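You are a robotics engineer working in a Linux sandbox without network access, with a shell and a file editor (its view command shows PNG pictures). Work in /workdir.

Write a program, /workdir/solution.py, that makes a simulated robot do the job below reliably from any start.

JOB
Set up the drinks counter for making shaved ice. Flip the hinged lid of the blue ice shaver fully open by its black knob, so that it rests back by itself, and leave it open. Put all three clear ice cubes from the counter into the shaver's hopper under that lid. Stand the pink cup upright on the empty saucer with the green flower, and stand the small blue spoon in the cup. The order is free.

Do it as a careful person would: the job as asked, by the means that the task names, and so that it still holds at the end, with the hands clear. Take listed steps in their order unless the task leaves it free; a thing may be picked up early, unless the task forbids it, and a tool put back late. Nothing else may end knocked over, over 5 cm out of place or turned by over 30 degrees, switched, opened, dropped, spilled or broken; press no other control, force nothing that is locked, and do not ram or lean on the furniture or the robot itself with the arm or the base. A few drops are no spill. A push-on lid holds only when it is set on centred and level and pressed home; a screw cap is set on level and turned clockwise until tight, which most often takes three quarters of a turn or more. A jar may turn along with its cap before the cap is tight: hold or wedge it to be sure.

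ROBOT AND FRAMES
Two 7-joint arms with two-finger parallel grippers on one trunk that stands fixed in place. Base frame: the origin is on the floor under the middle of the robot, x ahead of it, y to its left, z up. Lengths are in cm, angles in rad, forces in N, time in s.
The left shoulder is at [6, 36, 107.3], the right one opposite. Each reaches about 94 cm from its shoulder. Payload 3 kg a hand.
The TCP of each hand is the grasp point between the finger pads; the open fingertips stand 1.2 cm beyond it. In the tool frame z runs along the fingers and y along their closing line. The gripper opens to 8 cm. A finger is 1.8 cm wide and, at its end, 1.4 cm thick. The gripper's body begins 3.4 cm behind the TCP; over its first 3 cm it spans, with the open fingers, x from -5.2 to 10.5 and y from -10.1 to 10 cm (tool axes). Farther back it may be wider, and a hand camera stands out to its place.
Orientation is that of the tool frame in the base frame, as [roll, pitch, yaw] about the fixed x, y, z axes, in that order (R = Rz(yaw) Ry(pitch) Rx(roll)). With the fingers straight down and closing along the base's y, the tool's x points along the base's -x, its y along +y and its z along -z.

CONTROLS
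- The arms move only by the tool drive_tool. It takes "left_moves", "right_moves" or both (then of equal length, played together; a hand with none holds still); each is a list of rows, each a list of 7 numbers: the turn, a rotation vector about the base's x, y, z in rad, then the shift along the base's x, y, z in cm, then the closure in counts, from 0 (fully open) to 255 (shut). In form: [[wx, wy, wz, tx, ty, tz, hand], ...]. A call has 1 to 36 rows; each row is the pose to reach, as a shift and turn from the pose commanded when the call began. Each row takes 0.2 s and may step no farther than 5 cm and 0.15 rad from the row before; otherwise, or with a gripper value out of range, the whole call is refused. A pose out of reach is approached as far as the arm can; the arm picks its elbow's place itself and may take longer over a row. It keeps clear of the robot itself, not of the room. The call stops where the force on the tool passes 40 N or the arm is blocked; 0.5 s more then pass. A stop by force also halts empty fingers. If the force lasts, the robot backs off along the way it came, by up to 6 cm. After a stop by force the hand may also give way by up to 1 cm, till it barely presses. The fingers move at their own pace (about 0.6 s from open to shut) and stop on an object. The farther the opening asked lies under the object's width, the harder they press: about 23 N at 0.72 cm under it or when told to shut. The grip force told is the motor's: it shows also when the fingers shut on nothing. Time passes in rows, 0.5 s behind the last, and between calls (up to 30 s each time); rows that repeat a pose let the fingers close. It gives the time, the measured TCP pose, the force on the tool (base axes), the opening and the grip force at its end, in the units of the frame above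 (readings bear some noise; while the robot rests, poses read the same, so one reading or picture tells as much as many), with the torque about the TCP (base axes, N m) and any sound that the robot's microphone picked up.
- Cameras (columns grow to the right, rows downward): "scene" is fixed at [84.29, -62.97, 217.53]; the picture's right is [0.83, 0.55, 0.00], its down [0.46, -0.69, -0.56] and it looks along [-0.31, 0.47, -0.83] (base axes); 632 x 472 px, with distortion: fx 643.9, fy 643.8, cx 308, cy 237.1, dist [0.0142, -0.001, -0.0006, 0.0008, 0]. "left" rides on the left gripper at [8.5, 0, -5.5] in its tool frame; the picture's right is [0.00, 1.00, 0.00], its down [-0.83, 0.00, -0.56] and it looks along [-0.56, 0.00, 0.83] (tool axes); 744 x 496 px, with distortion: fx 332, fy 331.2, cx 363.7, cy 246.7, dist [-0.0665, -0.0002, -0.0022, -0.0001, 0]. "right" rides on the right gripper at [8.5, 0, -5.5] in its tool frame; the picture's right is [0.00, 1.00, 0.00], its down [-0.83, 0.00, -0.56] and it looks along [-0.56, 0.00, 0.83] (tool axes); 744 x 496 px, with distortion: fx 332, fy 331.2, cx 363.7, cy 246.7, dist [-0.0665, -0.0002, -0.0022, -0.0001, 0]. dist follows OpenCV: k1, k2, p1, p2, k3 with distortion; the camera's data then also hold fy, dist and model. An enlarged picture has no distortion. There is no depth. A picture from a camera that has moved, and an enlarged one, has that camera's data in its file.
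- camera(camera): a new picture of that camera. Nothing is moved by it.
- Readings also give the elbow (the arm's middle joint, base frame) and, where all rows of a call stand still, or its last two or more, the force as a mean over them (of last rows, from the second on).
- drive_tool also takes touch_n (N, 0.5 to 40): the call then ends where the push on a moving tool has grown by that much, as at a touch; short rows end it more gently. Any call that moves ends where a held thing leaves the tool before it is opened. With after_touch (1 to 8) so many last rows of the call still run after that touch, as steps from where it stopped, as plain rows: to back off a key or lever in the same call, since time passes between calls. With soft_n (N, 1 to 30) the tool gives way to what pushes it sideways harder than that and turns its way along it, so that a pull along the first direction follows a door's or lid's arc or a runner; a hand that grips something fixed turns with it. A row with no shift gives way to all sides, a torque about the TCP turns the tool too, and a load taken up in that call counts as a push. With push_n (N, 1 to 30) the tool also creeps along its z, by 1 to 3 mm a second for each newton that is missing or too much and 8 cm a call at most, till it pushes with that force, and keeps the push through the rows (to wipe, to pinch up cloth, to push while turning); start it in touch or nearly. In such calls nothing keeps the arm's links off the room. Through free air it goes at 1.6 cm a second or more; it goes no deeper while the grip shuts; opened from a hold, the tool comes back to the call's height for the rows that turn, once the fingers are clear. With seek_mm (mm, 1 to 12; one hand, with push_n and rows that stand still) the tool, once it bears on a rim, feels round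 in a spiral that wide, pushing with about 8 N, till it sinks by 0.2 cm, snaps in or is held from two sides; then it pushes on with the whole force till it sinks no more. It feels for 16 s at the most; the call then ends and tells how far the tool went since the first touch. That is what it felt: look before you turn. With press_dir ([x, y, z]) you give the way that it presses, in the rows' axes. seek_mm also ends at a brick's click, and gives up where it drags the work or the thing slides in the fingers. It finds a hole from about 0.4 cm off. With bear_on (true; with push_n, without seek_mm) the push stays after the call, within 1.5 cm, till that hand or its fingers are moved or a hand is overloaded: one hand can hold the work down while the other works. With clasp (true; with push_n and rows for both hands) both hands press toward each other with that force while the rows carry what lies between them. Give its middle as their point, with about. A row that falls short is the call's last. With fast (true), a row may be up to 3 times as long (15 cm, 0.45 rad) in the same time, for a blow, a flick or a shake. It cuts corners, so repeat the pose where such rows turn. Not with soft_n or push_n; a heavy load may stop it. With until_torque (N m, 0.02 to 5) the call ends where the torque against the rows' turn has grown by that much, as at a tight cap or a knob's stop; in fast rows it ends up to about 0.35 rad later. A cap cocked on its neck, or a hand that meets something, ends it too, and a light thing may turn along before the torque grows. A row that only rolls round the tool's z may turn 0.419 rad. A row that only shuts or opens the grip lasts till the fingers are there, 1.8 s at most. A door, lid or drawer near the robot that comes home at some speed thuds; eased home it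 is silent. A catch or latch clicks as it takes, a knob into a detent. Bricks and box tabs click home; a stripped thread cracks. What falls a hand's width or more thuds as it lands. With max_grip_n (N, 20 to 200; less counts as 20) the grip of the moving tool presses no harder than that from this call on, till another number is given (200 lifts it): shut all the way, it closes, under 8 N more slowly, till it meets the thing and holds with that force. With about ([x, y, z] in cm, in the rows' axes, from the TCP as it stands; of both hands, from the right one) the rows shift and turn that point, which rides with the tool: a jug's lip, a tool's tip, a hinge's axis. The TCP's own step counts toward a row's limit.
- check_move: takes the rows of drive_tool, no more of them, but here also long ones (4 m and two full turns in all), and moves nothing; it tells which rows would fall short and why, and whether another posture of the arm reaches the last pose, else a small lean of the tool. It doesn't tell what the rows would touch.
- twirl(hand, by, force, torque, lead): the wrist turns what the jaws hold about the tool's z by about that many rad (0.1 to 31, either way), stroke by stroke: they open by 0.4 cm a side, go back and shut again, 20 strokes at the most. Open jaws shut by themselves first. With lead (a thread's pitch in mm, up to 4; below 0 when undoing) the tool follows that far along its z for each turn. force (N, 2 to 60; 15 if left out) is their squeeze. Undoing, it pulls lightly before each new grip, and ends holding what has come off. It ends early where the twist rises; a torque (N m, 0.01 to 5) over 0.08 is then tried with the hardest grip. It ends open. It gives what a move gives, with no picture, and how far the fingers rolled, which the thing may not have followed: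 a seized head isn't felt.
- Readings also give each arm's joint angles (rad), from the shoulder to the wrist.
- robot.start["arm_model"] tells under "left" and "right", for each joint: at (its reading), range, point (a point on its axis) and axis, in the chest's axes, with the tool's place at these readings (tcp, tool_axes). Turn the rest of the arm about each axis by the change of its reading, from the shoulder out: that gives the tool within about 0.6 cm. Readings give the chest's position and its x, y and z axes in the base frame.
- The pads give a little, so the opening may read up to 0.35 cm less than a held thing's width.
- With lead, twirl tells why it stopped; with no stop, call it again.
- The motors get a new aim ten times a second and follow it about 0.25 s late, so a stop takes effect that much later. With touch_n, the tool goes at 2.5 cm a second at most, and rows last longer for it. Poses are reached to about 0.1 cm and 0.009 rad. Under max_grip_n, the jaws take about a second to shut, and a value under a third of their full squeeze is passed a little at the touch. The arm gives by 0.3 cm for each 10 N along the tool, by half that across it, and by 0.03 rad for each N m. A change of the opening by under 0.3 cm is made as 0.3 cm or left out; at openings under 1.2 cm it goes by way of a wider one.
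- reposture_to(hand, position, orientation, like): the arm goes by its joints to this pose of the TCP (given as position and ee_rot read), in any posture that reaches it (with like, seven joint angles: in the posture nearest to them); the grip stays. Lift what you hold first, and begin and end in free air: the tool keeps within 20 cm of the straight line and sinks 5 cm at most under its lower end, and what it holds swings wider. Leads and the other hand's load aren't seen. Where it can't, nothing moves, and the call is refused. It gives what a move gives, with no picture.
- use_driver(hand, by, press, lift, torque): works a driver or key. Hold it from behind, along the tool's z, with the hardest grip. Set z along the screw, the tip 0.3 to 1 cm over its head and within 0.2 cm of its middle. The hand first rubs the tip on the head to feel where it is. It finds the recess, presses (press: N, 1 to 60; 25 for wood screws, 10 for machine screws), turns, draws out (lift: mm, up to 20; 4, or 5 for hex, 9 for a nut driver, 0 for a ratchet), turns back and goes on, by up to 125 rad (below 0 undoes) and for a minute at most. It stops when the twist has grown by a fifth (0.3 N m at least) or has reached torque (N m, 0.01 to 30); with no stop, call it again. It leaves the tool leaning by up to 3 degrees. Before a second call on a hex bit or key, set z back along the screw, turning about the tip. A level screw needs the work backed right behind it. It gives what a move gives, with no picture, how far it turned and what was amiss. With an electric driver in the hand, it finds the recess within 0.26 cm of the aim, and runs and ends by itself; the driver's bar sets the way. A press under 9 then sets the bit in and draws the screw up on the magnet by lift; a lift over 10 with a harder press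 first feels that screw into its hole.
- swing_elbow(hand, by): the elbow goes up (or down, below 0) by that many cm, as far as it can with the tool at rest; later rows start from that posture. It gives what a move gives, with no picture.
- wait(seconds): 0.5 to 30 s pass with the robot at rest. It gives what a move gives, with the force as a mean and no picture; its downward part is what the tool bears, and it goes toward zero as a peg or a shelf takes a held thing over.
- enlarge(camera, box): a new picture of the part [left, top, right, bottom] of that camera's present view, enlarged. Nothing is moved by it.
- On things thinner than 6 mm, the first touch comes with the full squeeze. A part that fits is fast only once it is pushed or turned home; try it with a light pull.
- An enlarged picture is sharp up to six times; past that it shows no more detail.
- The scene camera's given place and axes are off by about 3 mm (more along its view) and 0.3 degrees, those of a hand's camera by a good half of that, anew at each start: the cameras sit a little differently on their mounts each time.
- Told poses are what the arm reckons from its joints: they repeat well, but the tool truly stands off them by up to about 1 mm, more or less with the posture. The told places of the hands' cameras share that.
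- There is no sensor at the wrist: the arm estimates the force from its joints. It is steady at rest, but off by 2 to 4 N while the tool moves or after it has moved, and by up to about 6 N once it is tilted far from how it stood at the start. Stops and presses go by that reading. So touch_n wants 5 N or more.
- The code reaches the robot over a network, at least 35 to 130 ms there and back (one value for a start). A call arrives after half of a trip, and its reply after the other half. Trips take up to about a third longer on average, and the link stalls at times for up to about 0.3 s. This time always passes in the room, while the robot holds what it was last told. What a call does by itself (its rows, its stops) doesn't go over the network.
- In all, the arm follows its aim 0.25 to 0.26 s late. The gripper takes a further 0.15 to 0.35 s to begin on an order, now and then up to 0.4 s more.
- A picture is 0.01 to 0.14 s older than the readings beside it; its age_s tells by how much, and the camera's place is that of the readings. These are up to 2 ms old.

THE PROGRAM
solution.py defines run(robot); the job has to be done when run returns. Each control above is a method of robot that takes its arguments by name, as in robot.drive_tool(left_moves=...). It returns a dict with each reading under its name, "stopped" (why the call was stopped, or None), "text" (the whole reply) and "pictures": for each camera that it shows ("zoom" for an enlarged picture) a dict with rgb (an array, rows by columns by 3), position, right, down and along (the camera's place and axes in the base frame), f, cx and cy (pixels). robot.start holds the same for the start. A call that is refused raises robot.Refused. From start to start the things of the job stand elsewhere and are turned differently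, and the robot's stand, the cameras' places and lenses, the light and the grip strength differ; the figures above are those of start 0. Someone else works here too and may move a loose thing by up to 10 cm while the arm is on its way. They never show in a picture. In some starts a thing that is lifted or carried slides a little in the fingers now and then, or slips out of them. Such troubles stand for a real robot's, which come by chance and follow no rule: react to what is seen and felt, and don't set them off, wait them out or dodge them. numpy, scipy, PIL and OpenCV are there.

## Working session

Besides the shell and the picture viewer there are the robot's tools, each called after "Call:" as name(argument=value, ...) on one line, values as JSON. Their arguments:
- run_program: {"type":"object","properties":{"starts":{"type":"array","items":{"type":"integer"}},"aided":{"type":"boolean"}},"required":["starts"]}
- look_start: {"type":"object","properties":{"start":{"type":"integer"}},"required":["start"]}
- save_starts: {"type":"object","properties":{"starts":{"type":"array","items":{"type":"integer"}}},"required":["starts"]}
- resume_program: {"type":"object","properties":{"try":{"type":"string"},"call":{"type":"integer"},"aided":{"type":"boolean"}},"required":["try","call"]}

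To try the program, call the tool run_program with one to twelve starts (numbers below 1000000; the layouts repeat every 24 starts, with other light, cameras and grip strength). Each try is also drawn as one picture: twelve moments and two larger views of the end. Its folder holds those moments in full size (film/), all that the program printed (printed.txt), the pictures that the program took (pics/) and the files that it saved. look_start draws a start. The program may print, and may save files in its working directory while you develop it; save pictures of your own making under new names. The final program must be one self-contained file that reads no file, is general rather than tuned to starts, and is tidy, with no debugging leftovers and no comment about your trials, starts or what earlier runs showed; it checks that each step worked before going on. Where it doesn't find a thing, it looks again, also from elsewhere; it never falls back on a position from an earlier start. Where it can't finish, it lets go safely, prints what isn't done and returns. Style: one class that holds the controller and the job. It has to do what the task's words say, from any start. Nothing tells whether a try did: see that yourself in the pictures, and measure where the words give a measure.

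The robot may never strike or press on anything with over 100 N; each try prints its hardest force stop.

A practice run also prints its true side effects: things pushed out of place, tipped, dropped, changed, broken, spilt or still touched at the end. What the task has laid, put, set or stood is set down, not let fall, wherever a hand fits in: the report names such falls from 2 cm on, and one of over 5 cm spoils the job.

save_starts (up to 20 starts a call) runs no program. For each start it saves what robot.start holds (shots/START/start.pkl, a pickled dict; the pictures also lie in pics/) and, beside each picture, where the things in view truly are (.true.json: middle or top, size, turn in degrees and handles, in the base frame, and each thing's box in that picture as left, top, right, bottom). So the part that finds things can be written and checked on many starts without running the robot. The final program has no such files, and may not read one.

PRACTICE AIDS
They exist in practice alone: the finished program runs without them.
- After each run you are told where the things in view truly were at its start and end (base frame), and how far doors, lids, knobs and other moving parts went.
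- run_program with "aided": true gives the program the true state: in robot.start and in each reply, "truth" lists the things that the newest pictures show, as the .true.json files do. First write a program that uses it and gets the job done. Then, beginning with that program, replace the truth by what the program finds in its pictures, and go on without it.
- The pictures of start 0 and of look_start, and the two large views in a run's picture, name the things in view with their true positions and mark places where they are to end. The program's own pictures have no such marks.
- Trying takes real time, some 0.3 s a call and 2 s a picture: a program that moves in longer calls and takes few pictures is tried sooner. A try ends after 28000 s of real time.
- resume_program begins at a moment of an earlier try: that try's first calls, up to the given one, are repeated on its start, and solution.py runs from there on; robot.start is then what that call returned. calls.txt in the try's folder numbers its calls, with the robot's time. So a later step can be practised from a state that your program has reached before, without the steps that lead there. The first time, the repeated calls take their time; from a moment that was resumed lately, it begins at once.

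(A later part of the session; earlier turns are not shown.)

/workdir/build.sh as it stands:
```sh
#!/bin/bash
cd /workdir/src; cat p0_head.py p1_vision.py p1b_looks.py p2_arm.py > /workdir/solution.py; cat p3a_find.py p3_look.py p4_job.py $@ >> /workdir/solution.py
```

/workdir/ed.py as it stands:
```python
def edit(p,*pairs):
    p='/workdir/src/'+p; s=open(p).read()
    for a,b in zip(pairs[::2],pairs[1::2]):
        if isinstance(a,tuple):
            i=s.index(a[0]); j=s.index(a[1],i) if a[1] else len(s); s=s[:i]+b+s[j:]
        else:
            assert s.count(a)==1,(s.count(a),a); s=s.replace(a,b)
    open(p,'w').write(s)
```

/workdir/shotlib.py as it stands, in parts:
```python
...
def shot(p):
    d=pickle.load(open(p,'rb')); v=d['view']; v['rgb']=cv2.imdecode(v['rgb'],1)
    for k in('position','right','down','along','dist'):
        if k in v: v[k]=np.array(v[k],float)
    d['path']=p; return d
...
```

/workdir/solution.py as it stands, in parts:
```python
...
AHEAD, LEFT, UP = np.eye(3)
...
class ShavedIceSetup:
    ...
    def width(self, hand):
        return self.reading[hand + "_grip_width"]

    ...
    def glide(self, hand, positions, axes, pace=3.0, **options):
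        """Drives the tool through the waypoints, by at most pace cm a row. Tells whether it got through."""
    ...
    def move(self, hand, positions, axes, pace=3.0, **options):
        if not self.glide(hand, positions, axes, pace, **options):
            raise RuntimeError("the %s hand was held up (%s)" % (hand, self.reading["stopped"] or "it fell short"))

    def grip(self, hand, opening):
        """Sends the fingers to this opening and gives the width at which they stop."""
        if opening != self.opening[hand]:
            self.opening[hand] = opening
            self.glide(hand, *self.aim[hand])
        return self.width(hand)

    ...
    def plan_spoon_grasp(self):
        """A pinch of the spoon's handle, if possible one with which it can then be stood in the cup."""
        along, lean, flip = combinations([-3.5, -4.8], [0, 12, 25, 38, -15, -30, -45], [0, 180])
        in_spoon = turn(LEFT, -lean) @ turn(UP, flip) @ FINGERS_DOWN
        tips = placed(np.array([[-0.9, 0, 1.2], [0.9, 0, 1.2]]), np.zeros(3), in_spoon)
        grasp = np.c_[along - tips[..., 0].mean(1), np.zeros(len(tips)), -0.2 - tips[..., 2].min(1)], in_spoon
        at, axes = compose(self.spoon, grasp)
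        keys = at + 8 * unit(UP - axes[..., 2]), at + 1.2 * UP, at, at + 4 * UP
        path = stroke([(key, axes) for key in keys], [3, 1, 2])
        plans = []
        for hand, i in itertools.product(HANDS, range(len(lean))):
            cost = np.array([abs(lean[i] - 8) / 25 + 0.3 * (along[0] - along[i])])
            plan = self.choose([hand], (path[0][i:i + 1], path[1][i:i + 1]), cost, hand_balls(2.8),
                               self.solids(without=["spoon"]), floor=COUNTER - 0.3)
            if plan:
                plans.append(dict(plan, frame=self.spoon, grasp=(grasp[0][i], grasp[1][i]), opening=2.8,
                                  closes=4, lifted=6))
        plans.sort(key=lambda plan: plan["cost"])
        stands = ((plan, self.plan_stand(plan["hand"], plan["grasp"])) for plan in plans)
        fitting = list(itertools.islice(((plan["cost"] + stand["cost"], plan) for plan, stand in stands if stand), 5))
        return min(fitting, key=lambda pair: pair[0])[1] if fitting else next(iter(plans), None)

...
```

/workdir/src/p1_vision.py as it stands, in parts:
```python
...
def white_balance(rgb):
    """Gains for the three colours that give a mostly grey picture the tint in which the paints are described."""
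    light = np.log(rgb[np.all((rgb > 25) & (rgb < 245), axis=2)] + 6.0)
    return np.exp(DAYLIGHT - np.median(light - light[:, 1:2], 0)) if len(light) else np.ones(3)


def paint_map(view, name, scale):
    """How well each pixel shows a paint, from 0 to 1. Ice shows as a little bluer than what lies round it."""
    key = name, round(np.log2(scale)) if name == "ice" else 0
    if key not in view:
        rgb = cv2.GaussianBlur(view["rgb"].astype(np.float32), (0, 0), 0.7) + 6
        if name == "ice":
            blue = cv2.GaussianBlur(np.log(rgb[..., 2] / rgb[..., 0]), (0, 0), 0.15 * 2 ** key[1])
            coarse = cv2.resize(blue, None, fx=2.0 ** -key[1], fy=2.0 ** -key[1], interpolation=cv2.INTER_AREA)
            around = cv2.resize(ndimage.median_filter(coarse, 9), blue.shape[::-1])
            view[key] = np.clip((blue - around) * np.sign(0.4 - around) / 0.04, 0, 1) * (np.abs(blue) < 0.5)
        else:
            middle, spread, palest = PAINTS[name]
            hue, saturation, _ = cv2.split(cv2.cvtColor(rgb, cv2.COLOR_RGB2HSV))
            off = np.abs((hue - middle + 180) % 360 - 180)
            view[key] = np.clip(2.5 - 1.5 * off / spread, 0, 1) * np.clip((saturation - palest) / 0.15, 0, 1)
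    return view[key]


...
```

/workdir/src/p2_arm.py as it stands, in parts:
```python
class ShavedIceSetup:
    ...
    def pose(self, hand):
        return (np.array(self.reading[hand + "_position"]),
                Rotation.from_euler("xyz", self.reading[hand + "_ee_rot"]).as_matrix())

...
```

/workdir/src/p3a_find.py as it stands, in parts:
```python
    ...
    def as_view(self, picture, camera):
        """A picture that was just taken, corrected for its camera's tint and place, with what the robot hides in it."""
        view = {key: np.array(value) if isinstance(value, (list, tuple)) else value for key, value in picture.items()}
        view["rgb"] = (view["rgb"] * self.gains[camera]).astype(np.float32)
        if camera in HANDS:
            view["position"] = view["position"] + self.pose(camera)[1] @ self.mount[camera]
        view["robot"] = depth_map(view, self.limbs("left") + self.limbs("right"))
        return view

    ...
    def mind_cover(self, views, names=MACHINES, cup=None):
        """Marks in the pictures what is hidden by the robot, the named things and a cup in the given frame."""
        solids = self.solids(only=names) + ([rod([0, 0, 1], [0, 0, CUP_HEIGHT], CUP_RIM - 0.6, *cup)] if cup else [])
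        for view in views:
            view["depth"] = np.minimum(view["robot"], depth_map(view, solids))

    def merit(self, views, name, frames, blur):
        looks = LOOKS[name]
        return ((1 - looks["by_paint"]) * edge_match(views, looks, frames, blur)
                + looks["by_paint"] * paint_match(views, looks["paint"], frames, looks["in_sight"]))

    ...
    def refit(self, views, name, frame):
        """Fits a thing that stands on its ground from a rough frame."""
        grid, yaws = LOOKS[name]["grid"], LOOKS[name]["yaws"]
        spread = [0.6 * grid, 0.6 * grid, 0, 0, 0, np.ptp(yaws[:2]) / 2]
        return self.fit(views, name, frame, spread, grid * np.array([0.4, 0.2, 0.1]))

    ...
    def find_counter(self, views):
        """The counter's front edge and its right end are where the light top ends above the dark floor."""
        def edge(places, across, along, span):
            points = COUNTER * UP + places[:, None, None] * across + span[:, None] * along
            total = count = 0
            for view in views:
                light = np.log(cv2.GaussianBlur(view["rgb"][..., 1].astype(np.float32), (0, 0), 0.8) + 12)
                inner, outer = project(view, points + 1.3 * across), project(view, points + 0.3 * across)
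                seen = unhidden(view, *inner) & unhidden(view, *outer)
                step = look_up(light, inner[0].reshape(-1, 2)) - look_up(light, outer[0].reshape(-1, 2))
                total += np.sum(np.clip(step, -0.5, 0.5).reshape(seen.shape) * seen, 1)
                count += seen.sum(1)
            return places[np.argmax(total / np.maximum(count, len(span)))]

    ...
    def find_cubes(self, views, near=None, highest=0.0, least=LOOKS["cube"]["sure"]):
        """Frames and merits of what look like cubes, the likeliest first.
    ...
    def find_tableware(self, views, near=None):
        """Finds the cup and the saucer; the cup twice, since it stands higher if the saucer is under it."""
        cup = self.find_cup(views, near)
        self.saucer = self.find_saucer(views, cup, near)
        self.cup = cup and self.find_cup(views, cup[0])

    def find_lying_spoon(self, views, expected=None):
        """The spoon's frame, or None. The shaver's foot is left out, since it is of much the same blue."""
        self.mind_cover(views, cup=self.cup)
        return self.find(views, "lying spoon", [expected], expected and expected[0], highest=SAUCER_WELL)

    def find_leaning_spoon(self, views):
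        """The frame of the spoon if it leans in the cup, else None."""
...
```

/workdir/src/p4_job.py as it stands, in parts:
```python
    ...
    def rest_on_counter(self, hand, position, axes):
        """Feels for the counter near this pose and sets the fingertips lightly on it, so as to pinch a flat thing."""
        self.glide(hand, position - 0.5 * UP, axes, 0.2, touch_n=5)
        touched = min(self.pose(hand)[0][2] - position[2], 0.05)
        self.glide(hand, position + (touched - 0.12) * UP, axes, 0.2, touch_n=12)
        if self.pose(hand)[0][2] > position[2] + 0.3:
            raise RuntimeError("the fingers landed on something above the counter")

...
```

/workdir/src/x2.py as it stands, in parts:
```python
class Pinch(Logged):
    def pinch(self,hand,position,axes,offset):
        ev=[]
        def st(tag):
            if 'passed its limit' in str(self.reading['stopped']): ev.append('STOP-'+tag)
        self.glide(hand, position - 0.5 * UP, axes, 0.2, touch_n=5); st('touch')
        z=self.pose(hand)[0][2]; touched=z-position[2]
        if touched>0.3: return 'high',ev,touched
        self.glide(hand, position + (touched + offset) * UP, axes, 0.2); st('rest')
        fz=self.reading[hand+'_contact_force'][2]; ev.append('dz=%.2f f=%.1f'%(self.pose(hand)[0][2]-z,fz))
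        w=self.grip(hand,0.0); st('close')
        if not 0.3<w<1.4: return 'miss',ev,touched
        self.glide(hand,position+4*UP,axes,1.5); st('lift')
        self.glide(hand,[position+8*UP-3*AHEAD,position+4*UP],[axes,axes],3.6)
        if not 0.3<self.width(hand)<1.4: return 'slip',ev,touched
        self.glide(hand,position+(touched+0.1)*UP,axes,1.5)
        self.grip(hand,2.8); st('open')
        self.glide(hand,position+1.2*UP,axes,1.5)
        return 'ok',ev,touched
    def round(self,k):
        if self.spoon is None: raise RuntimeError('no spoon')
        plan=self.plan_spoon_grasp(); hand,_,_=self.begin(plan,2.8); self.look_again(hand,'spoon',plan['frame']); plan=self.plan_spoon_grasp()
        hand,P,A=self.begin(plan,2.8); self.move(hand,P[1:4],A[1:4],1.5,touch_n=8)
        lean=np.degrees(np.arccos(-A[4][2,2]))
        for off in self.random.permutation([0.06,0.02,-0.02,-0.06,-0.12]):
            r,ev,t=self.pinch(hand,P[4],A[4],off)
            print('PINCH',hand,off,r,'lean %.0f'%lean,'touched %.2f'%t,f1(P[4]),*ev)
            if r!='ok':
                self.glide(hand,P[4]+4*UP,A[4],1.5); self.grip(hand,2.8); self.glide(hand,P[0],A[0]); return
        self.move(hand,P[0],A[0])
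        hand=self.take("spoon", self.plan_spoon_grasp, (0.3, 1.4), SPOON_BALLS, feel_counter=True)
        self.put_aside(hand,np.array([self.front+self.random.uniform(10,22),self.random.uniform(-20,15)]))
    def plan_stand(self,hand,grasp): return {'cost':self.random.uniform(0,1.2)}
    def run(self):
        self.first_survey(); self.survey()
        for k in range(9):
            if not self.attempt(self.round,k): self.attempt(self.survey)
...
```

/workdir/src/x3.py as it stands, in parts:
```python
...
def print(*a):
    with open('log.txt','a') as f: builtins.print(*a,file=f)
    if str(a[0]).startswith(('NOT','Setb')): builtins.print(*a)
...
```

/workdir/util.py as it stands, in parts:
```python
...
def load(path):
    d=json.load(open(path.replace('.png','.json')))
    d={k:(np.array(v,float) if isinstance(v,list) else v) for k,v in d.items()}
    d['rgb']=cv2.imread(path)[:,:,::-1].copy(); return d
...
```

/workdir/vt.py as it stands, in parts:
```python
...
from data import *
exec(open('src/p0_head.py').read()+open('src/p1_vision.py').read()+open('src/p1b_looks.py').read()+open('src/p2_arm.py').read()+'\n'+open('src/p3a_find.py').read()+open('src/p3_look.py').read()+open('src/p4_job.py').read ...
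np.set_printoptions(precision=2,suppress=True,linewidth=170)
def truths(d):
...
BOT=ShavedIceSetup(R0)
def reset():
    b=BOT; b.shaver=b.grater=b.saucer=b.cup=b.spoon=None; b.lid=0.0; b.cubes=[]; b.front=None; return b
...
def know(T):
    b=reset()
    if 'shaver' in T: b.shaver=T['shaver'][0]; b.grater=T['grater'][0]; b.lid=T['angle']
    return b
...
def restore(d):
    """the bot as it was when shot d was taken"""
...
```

```bash
cd /workdir && python3 - <<'E'
s=open('src/x2.py').read()
s=s.replace("[0.06,0.02,-0.02,-0.06,-0.12]","[0.03,0.0,0.0,-0.03,-0.03,-0.08]")
s=s.replace("w=self.grip(hand,0.0); st('close')","w=self.grip(hand,0.0); st('close'); ev.append('w=%.2f'%w)\n        if 'STOP-close' in ev: self.glide(hand,*self.aim[hand]); w=self.width(hand); ev.append('w2=%.2f'%w)")
s=s.replace("        self.glide(hand,[position+8*UP","        if not 0.3<self.width(hand)<1.4: return 'slip0',ev,touched\n        self.glide(hand,[position+8*UP")
s=s.replace("        plan=self.plan_spoon_grasp(); hand,_,_","        self.leans=[[0,12,25,38,-20][(k+int(self.robot.start['left_position'][0]*100))%5]]\n        plan=self.plan_spoon_grasp(); hand,_,_")
s=s.replace("lean=np.degrees(np.arccos(-A[4][2,2]))","lean=self.leans[0]")
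s=s.replace("        self.move(hand,P[0],A[0])\n","        self.move(hand,P[0],A[0])\n        if k%2: return\n        self.leans=[12,25,-15]\n").replace("range(9)","range(15)")
open('src/x2.py','w').write(s)
E
cat src/aided.py src/x2.py > src/x3.py; ./build.sh x3.py; sed -i 's/\[0, 12, 25, 38, -15, -30, -45\]/self.leans/' solution.py; grep -c "self.leans" solution.py; python3 -c "import solution"
```

```text
4
```

Call:
run_program(starts=[175,173,171,170], aided=true)

```text
start 175: the program ran to its end; ended at 1136 s after 819 calls; force stops 2, the hardest at 40 N; side effects: none; picture: runs/037_start175/film.png
truly, at the start (base frame, cm): ice shaver lid middle [59.8, -8.0, 116.5], turned to -0.0 degrees (shut 0.0, open 110.0); ice cube middle [45.3, 13.3, 91.3], turned -72.0 degrees; ice cube middle [64.3, 7.3, 91.3], turned -89.0 degrees; ice cube middle [37.4, 6.8, 91.3], turned -127.0 degrees; sundae cup middle [48.0, -25.1, 93.3], turned -18.0 degrees; talavera saucer middle [41.5, 29.1, 91.0], turned 165.0 degrees; enamel spoon middle [37.1, -9.5, 90.2], turned -7.0 degrees; sundae cup top [48.0, -25.1, 90.4], turned -18.0 degrees; ice shaver crank middle [60.0, -18.5, 114.4], turned to 0.0 degrees (shut 0.0, open 360.0); rotary grater crank middle [70.9, 30.0, 110.9], turned to 0.0 degrees (shut 0.0, open 360.0); rotary grater middle [62.5, 30.0, 102.7], turned -90.0 degrees; ice shaver middle [60.0, -8.0, 103.0], turned -90.0 degrees
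truly, at the end (base frame, cm): ice shaver lid middle [59.8, -8.0, 116.5], turned to -0.0 degrees (shut 0.0, open 110.0); ice cube middle [45.3, 13.3, 91.3], turned -72.0 degrees; ice shaver hopper top [60.0, -8.0, 110.4], turned -90.0 degrees; ice cube middle [64.3, 7.3, 91.3], turned -89.0 degrees; ice cube middle [37.4, 6.8, 91.3], turned -127.0 degrees; sundae cup middle [48.0, -25.1, 93.3], turned -18.0 degrees; talavera saucer middle [41.5, 29.1, 91.0], turned 165.0 degrees; enamel spoon middle [40.4, -4.0, 90.2], turned 11.0 degrees; sundae cup top [48.0, -25.1, 90.4], turned -18.0 degrees; ice shaver middle [60.0, -8.0, 103.0], turned -90.0 degrees; fourth drinks drawer middle [49.0, -2.5, 73.6], slid to 0.0 (shut 0.0, open 34.0); ice shaver crank middle [60.0, -18.5, 114.4], turned to 0.0 degrees (shut 0.0, open 360.0); rotary grater middle [62.5, 30.0, 102.7], turned -90.0 degrees
truly, parts that move: ice shaver lid turns from 0 (shut) to 110 (open) degrees: -0 at the start, -0 to -0 on the way, -0 at the end; ice shaver crank turns from 0 (shut) to 360 (open) degrees: 0 at the start, 0 to 0 on the way, 0 at the end; rotary grater crank turns from 0 (shut) to 360 (open) degrees: 0 at the start, 0 to 0 on the way, 0 at the end; fourth drinks drawer slides from 0 (shut) to 340 (open) mm: 0 at the start, 0 to 0 on the way, 0 at the end
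Setback: no clear motion was found.

start 173: the program ran to its end; ended at 1252 s after 873 calls; force stops 5, the hardest at 40 N; side effects: none; picture: runs/037_start173/film.png
truly, at the start (base frame, cm): ice shaver lid middle [54.8, -13.0, 116.5], turned to -0.0 degrees (shut 0.0, open 110.0); ice cube middle [50.3, -0.7, 91.3], turned 26.0 degrees; ice cube middle [58.9, 3.4, 91.3], turned 64.0 degrees; ice cube middle [63.0, 12.5, 91.3], turned 85.0 degrees; sundae cup middle [32.3, -25.1, 93.3], turned -4.0 degrees; talavera saucer middle [43.5, 25.0, 91.0], turned 112.0 degrees; enamel spoon middle [38.2, 4.2, 90.2], turned 166.0 degrees; sundae cup top [32.3, -25.1, 90.4], turned -4.0 degrees; ice shaver crank middle [55.0, -23.5, 114.4], turned to 0.0 degrees (shut 0.0, open 360.0); rotary grater crank middle [65.9, 25.0, 110.9], turned to 0.0 degrees (shut 0.0, open 360.0); ice shaver middle [55.0, -13.0, 103.0], turned -90.0 degrees; rotary grater middle [57.5, 25.0, 102.7], turned -90.0 degrees
truly, at the end (base frame, cm): ice shaver lid middle [54.8, -13.0, 116.5], turned to -0.0 degrees (shut 0.0, open 110.0); ice cube middle [50.3, -0.7, 91.3], turned 26.0 degrees; ice shaver hopper top [55.0, -13.0, 110.4], turned -90.0 degrees; ice cube middle [58.9, 3.4, 91.3], turned 64.0 degrees; ice cube middle [63.0, 12.5, 91.3], turned 85.0 degrees; sundae cup middle [32.3, -25.1, 93.3], turned -4.0 degrees; talavera saucer middle [43.5, 25.0, 91.0], turned 112.0 degrees; enamel spoon middle [35.5, -8.9, 90.2], turned -16.0 degrees; sundae cup top [32.3, -25.1, 90.4], turned -4.0 degrees; ice shaver middle [55.0, -13.0, 103.0], turned -90.0 degrees; fourth drinks drawer middle [44.0, -7.5, 73.6], slid to 0.0 (shut 0.0, open 34.0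); ice shaver crank middle [55.0, -23.5, 114.4], turned to 0.0 degrees (shut 0.0, open 360.0); rotary grater middle [57.5, 25.0, 102.7], turned -90.0 degrees
truly, parts that move: ice shaver lid turns from 0 (shut) to 110 (open) degrees: -0 at the start, -0 to -0 on the way, -0 at the end; ice shaver crank turns from 0 (shut) to 360 (open) degrees: 0 at the start, 0 to 0 on the way, 0 at the end; rotary grater crank turns from 0 (shut) to 360 (open) degrees: 0 at the start, 0 to 0 on the way, 0 at the end; street window left first slat turns from 0 (shut) to 88 (open) degrees: 0 at the start, 0 to 0 on the way, 0 at the end; fourth drinks drawer slides from 0 (shut) to 340 (open) mm: 0 at the start, 0 to 0 on the way, 0 at the end
Setback: no clear motion was found.
Setback: no clear motion was found.
Setback: the spoon slipped out of the fingers.

start 171: the program ran to its end; ended at 522 s after 302 calls; force stops 0; side effects: none; picture: runs/037_start171/film.png
truly, at the start (base frame, cm): ice shaver lid middle [74.1, -3.0, 116.5], turned to -0.0 degrees (shut 0.0, open 110.0); ice cube middle [38.3, 2.4, 91.3], turned 173.0 degrees; ice shaver hopper top [74.3, -3.0, 110.4], turned -90.0 degrees; ice cube middle [69.6, 20.2, 91.3], turned -85.0 degrees; ice cube middle [64.8, 12.4, 91.3], turned 14.0 degrees; sundae cup middle [55.6, -4.5, 93.3], turned 69.0 degrees; talavera saucer middle [44.3, 24.0, 91.0], turned -101.0 degrees; enamel spoon middle [38.0, -8.2, 90.2], turned -160.0 degrees; sundae cup top [55.6, -4.5, 90.4], turned 69.0 degrees; ice shaver crank middle [74.3, -13.5, 114.4], turned to -0.0 degrees (shut 0.0, open 360.0)
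truly, at the end (base frame, cm): ice shaver lid middle [74.1, -3.0, 116.5], turned to -0.0 degrees (shut 0.0, open 110.0); ice cube middle [38.3, 2.4, 91.3], turned 173.0 degrees; ice shaver hopper top [74.3, -3.0, 110.4], turned -90.0 degrees; ice cube middle [69.6, 20.2, 91.3], turned -85.0 degrees; ice cube middle [64.8, 12.4, 91.3], turned 14.0 degrees; sundae cup middle [55.6, -4.5, 93.3], turned 69.0 degrees; talavera saucer middle [44.3, 24.0, 91.0], turned -101.0 degrees; enamel spoon middle [42.0, 11.4, 90.2], turned -55.0 degrees; sundae cup top [55.6, -4.5, 90.4], turned 69.0 degrees
truly, parts that move: ice shaver lid turns from 0 (shut) to 110 (open) degrees: -0 at the start, -0 to -0 on the way, -0 at the end; ice shaver crank turns from 0 (shut) to 360 (open) degrees: -0 at the start, -0 to -0 on the way, -0 at the end; rotary grater crank turns from 0 (shut) to 360 (open) degrees: 0 at the start, 0 to 0 on the way, 0 at the end; fourth drinks drawer slides from 0 (shut) to 340 (open) mm: 0 at the start, 0 to 0 on the way, 0 at the end; street window right first slat turns from 0 (shut) to 88 (open) degrees: 0 at the start, 0 to 0 on the way, 0 at the end
Setback: no clear motion was found.
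Setback: no clear motion was found.
Setback: no clear motion was found.
Setback: no clear motion was found.
Setback: no clear motion was found.
Setback: no clear motion was found.
Setback: no clear motion was found.
Setback: no clear motion was found.
Setback: no clear motion was found.
Setback: no clear motion was found.
Setback: no clear motion was found.
Setback: no clear motion was found.

start 170: the program ran to its end; ended at 1254 s after 943 calls; force stops 2, the hardest at 40 N; side effects: none; picture: runs/037_start170/film.png
truly, at the start (base frame, cm): ice shaver lid middle [69.5, -8.0, 116.5], turned to -0.0 degrees (shut 0.0, open 110.0); ice cube middle [66.5, 19.6, 91.3], turned 33.0 degrees; ice shaver hopper top [69.7, -8.0, 110.4], turned -90.0 degrees; ice cube middle [37.0, 2.2, 91.3], turned -101.0 degrees; ice cube middle [56.5, 32.9, 91.3], turned -124.0 degrees; sundae cup middle [38.6, -23.7, 93.3], turned -171.0 degrees; talavera saucer middle [43.7, 27.3, 91.0], turned 7.0 degrees; enamel spoon middle [49.9, -4.0, 90.2], turned 70.0 degrees; sundae cup top [38.6, -23.7, 90.4], turned -171.0 degrees; ice shaver crank middle [69.7, -18.5, 114.4], turned to -0.0 degrees (shut 0.0, open 360.0)
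truly, at the end (base frame, cm): ice shaver lid middle [69.5, -8.0, 116.5], turned to -0.0 degrees (shut 0.0, open 110.0); ice cube middle [66.5, 19.6, 91.3], turned 33.0 degrees; ice shaver hopper top [69.7, -8.0, 110.4], turned -90.0 degrees; ice cube middle [37.0, 2.2, 91.3], turned -101.0 degrees; ice cube middle [56.5, 32.9, 91.3], turned -124.0 degrees; sundae cup middle [38.6, -23.7, 93.3], turned -171.0 degrees; talavera saucer middle [43.7, 27.3, 91.0], turned 7.0 degrees; enamel spoon middle [47.5, -6.9, 90.2], turned 39.0 degrees; sundae cup top [38.6, -23.7, 90.4], turned -171.0 degrees; fourth drinks drawer middle [44.0, -2.5, 73.6], slid to 0.0 (shut 0.0, open 34.0); ice shaver middle [69.7, -8.0, 103.0], turned -90.0 degrees; ice shaver crank middle [69.7, -18.5, 114.4], turned to -0.0 degrees (shut 0.0, open 360.0)
truly, parts that move: ice shaver lid turns from 0 (shut) to 110 (open) degrees: -0 at the start, -0 to -0 on the way, -0 at the end; ice shaver crank turns from 0 (shut) to 360 (open) degrees: -0 at the start, -0 to -0 on the way, -0 at the end; street window right first slat turns from 0 (shut) to 88 (open) degrees: 0 at the start, 0 to 0 on the way, 0 at the end; rotary grater crank turns from 0 (shut) to 360 (open) degrees: -0 at the start, -0 to -0 on the way, -0 at the end; street window left first slat turns from 0 (shut) to 88 (open) degrees: 0 at the start, 0 to 0 on the way, 0 at the end; fourth drinks drawer slides from 0 (shut) to 340 (open) mm: 0 at the start, 0 to 0 on the way, 0 at the end
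```

```bash
cd /workdir && cp sol_v25.py solution.py; grep -h PINCH runs/037_*/log.txt | awk '{k=$6; n[k]++; if($0~/STOP-(rest|close|open|lift)/)s[k]++; if($0~/STOP-touch/)t[k]++; if($4!="ok")f[k]++} END{for(k in n)print "lean",k,n[k],"fail",f[k]+0,"stop",s[k]+0,"touchstop",t[k]+0}'; grep -h PINCH runs/037_*/log.txt | awk '{k=$3; n[k]++; if($0~/STOP-(rest|close|open|lift)/)s[k]++; if($4!="ok")f[k]++} END{for(k in n)print "off",k,n[k],"fail",f[k]+0,"stop",s[k]+0}';  grep PINCH runs/037_*/log.txt | grep -v " ok " | cut -c10-; echo; grep STOP runs/037_*/log.txt | cut -c10-;  grep -h PINCH runs/037_*/log.txt | awk '{k=$6; for(i=1;i<=NF;i++) if($i~/^w=/){split($i,a,"="); w[k]=w[k]" "a[2]}} END{for(k in w)print k, substr(w[k],1,160)}'
```

```text
lean 0 58 fail 1 stop 2 touchstop 1
lean 25 46 fail 3 stop 0 touchstop 0
lean -20 58 fail 1 stop 0 touchstop 1
lean 12 54 fail 0 stop 2 touchstop 2
lean 38 42 fail 0 stop 0 touchstop 0
off -0.08 43 fail 0 stop 4
off 0.03 42 fail 0 stop 0
off -0.03 87 fail 5 stop 0
off 0.0 86 fail 0 stop 0
start171/log.txt:PINCH right -0.03 slip lean -20 touched -0.01 [46.9,9.6,91.4] dz=0.00 f=1.2 w=0.73
start171/log.txt:PINCH right -0.03 slip lean 0 touched 0.02 [43.4,12.1,91.2] dz=0.00 f=0.2 w=0.77
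start175/log.txt:PINCH right -0.03 high lean 25 touched 0.43 [51.9,13.0,91.5]
start175/log.txt:PINCH right -0.03 slip0 lean 25 touched 0.02 [36.4,-4.0,91.5] dz=0.00 f=1.1 w=0.84
start175/log.txt:PINCH left -0.03 slip lean 25 touched 0.01 [35.4,-5.4,91.5] dz=0.01 f=1.7 w=0.92

start170/log.txt:PINCH left -0.08 ok lean 12 touched 0.08 [44.6,-9.3,91.4] dz=0.00 f=0.3 STOP-close w=0.83 w2=0.81
start170/log.txt:PINCH left -0.08 ok lean 0 touched 0.09 [47.0,5.4,91.2] dz=0.00 f=1.5 STOP-close w=0.85 w2=0.85
start173/log.txt:PINCH left -0.08 ok lean -20 touched 0.02 [41.2,3.6,91.4] STOP-touch dz=-0.01 f=3.4 w=0.76
start173/log.txt:PINCH left 0.03 ok lean 0 touched 0.03 [31.9,0.0,91.2] STOP-touch dz=0.00 f=0.8 w=0.88
start173/log.txt:PINCH right 0.03 ok lean 12 touched 0.02 [32.8,0.9,91.4] STOP-touch dz=0.00 f=-0.2 w=0.82
start173/log.txt:PINCH left -0.03 ok lean 12 touched 0.05 [32.6,0.6,91.4] STOP-touch dz=-0.02 f=-0.1 w=0.84
start175/log.txt:PINCH left -0.08 ok lean 12 touched 0.01 [36.7,-4.3,91.4] dz=0.02 f=4.9 STOP-close w=1.54 w2=0.84
start175/log.txt:PINCH left -0.08 ok lean 0 touched 0.01 [50.6,12.3,91.2] dz=0.01 f=4.0 STOP-close w=0.92 w2=0.92
0  0.88 0.88 0.88 0.88 0.88 0.88 0.85 0.85 0.85 0.85 0.85 0.86 0.81 0.81 0.81 0.81 0.83 0.81 0.80 0.80 0.80 0.77 0.88 0.88 0.88 0.90 0.90 0.90 0.80 0.80 0.80 0.80
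25  0.83 0.83 0.81 0.83 0.81 0.81 0.83 0.83 0.83 0.81 0.83 0.83 0.83 0.81 0.83 0.83 0.83 0.81 0.80 0.84 0.80 0.80 0.80 0.80 0.82 0.84 0.84 0.84 0.84 0.84 0.88 0.90
-20  0.76 0.76 0.76 0.76 0.76 0.74 0.76 0.76 0.76 0.76 0.74 0.76 0.74 0.76 0.74 0.76 0.74 0.76 0.73 0.73 0.73 0.73 0.74 0.76 0.72 0.72 0.70 0.72 0.76 0.76 0.74 0.76
12  0.83 0.83 0.83 0.83 0.81 0.83 0.83 0.79 0.83 0.79 0.83 0.83 0.81 0.81 0.83 0.83 0.83 0.83 0.80 0.82 0.82 0.82 0.80 0.80 0.80 0.84 0.82 0.82 0.82 0.84 0.80 0.84
38  0.83 0.81 0.83 0.83 0.81 0.83 0.81 0.83 0.83 0.79 0.83 0.81 0.83 0.83 0.83 0.83 0.83 0.83 0.80 0.80 0.84 0.84 0.84 0.84 0.80 0.82 0.82 0.82 0.82 0.82 0.84 0.84
```

```bash
cd /workdir && python3 - <<'E'
from ed import edit
edit('p4_job.py',('''        """Feels for the counter near this pose''','''        if self.pose(hand)[0][2] > position[2] + 0.3:'''),'''        """Lowers the fingertips to about this pose until they just touch the counter, so as to pinch a flat thing."""
        self.glide(hand, position - 0.5 * UP, axes, 0.1, touch_n=5)
''')
s=open('src/p1_vision.py').read().replace('view["rgb"].astype(np.float32)','view["rgb"]'); open('src/p1_vision.py','w').write(s)
edit('p3a_find.py','view["rgb"][..., 1].astype(np.float32)','view["rgb"][..., 1]')
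E
sed -n 36,44p src/p4_job.py
cat > t66.py <<'E'
import sys
from vt import *
from PIL import Image
part=int(sys.argv[1]); seen=set(); k=0
for run in sorted(glob.glob('runs/0[23]*_start*'))[::-1]:
    st=run.split('start')[1]
    fs=sorted(glob.glob(run+'/shot00[1-4]_scan*.pkl')+glob.glob(run+'/shot00[1-4]_survey*.pkl'))
    if st in seen or len(fs)<4: continue
    seen.add(st); k+=1
    if k%2!=part: continue
    G={c:white_balance(np.array(Image.open(f'{run}/pics/000_{c}.png').convert('RGB'))) for c in ('left','right','scene')}
    for mode in (0,1):
        BOT.gains=G if mode else {c:np.ones(3) for c in G}; BOT.random=np.random.default_rng(0)
        ds=[shot(f) for f in fs]; V=[restore(d) for d in ds]; T={}
        for d in ds:
            for n,v in truths(d).items():
                if n=='cube': T[n]=[c for c in T.get(n,[]) if all(np.linalg.norm(c[0]-o[0])>1 for o in v)]+v
                else: T[n]=v
        b=know(T); b.empty_places=[]
        b.mind_cover(V); b.find_counter(V); b.find_tableware(V); sp=b.find_lying_spoon(V); H=b.find_cubes(V,least=0.3)
        o=f'{st:>4} {mode}'
        for n,f in (('cup',b.cup),('saucer',None if b.saucer is None else (b.saucer,np.eye(3))),('spoon',sp)):
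            if f is None: o+=f' {n} NONE'; continue
            b.mind_cover(V,cup=b.cup if n!='cup' else None)
            m=b.merit(V,n,(f[0][None],f[1][None]),0.1)[0]
            o+=f' {n} e={np.linalg.norm((f[0]-T[n][0][0])[:2]):.1f} m={m:.2f}'
        tr=[m for f,m in H if min(np.linalg.norm(f[0]-c[0]) for c in T['cube'])<0.8]; fa=[m for f,m in H if m not in tr]
        print(o,'cubes',len(tr),'%.2f'%min(tr,default=0),'false %.2f'%max(fa,default=0),flush=True)
E
(python3 t66.py 0 > o0.txt 2>&1 & python3 t66.py 1 > o1.txt 2>&1; wait); cat o0.txt o1.txt | grep -E "^ *175|NONE|Error|e=([1-9]|0\.[5-9])"; cat o0.txt o1.txt | python3 -c "
import sys,re,numpy as np
R={0:[],1:[]}
for l in sys.stdin:
    if 'NONE' in l or 'cubes' not in l: continue
    w=l.split(); R[int(w[1])].append([float(x) for x in re.findall(r'm=([-\d.]+)',l)]+[float(w[-4]),float(w[-3]),float(w[-1])])
np.set_printoptions(precision=2,suppress=True)
for k,v in R.items():
    v=np.array(v); print(k,len(v),'min',v.min(0),'p10',np.percentile(v,10,0),'mean',v.mean(0),'max',v.max(0))
"
```

```text
    def rest_on_counter(self, hand, position, axes):
        """Lowers the fingertips to about this pose until they just touch the counter, so as to pinch a flat thing."""
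        self.glide(hand, position - 0.5 * UP, axes, 0.1, touch_n=5)
        if self.pose(hand)[0][2] > position[2] + 0.3:
            raise RuntimeError("the fingers landed on something above the counter")

    def held_frame(self, hand):
        """Where the held thing is; a grasp is the tool's pose in the thing's frame."""
 175 0 cup e=0.1 m=0.77 saucer e=0.1 m=0.67 spoon e=0.0 m=0.77 cubes 3 0.69 false 0.50
 175 1 cup e=0.1 m=0.82 saucer e=0.2 m=0.71 spoon e=0.0 m=0.77 cubes 3 0.61 false 0.49
0 45 min [0.73 0.58 0.59 2.   0.5  0.41] p10 [0.75 0.65 0.69 3.   0.63 0.45] mean [0.79 0.7  0.75 2.98 0.72 0.48] max [0.86 0.77 0.81 3.   0.88 0.55]
1 45 min [0.73 0.58 0.59 2.   0.5  0.42] p10 [0.76 0.66 0.69 3.   0.63 0.44] mean [0.8  0.7  0.76 2.98 0.72 0.48] max [0.86 0.77 0.81 3.   0.88 0.55]
```

```bash
cd /workdir && cat > t67.py <<'E'
from vt import *
from PIL import Image
import json
run='runs/034_start175'
G=white_balance(np.array(Image.open(f'{run}/pics/000_left.png').convert('RGB'))); print(G)
for f in ('170_left','187_left','183_left'):
  for g in (np.ones(3),G):
    v={k:(np.array(x) if isinstance(x,list) else x) for k,x in json.load(open(f'{run}/pics/{f}.json')).items()}
    v['rgb']=(np.array(Image.open(f'{run}/pics/{f}.png').convert('RGB'))*g).astype(np.float32); v['robot']=np.full(v['rgb'].shape[:2],999,np.float32)
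    b=reset(); b.shaver=(np.array([60,-8,90.]),np.eye(3)); b.lid=110; b.front=31; b.end=-40; b.saucer=np.array([41.5,29.1,90])
    b.find_tableware([v],np.array([41.2,29.1,91]))
    cup=(np.array([41.2,29.1,91.]),np.eye(3)); b.mind_cover([v])
    print(f,g,'cup',b.cup and b.cup[0],'merit',b.refit([v],'cup',cup)[1],'saucer',b.saucer,end=' ')
    b.cup=b.cup or cup; s=b.find_leaning_spoon([v]); print('spoon',s and s[0])
E
python3 t67.py
```

```text
[1.19 1.   0.91]
170_left [1. 1. 1.] cup None merit 0.5345330315361609 saucer [41.25 28.97 90.  ] spoon [38.54 29.02 96.41]
170_left [1.19 1.   0.91] cup [41.   29.02 91.  ] merit 0.6930320232046567 saucer [41.24 28.99 90.  ] spoon [38.45 29.   96.33]
187_left [1. 1. 1.] cup None merit 0.5377921838599653 saucer [41.23 28.96 90.  ] spoon [38.56 29.01 96.04]
187_left [1.19 1.   0.91] cup [40.99 29.01 91.  ] merit 0.7119499311611157 saucer [41.24 28.95 90.  ] spoon [38.49 29.   96.23]
183_left [1. 1. 1.] cup [41.3 29.4 91. ] merit 0.6578449942777256 saucer [41.64 29.4  90.  ] spoon [38.91 29.4  96.06]
183_left [1.19 1.   0.91] cup [41.33 29.42 91.  ] merit 0.7809183048535733 saucer [41.62 29.42 90.  ] spoon [38.94 29.42 95.94]
```

```bash
cd /workdir && ./build.sh && python3 lint.py; grep -c "Logged\|truth\|pickle" solution.py; awk 'length>120' solution.py; cp solution.py sol_v26.py; rm -rf src_bak26; cp -r src src_bak26
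```

```text
unused ['__init__']
no doc ['__init__', 'run', 'passable', 'edge']
[(29281, 559)]
0
```

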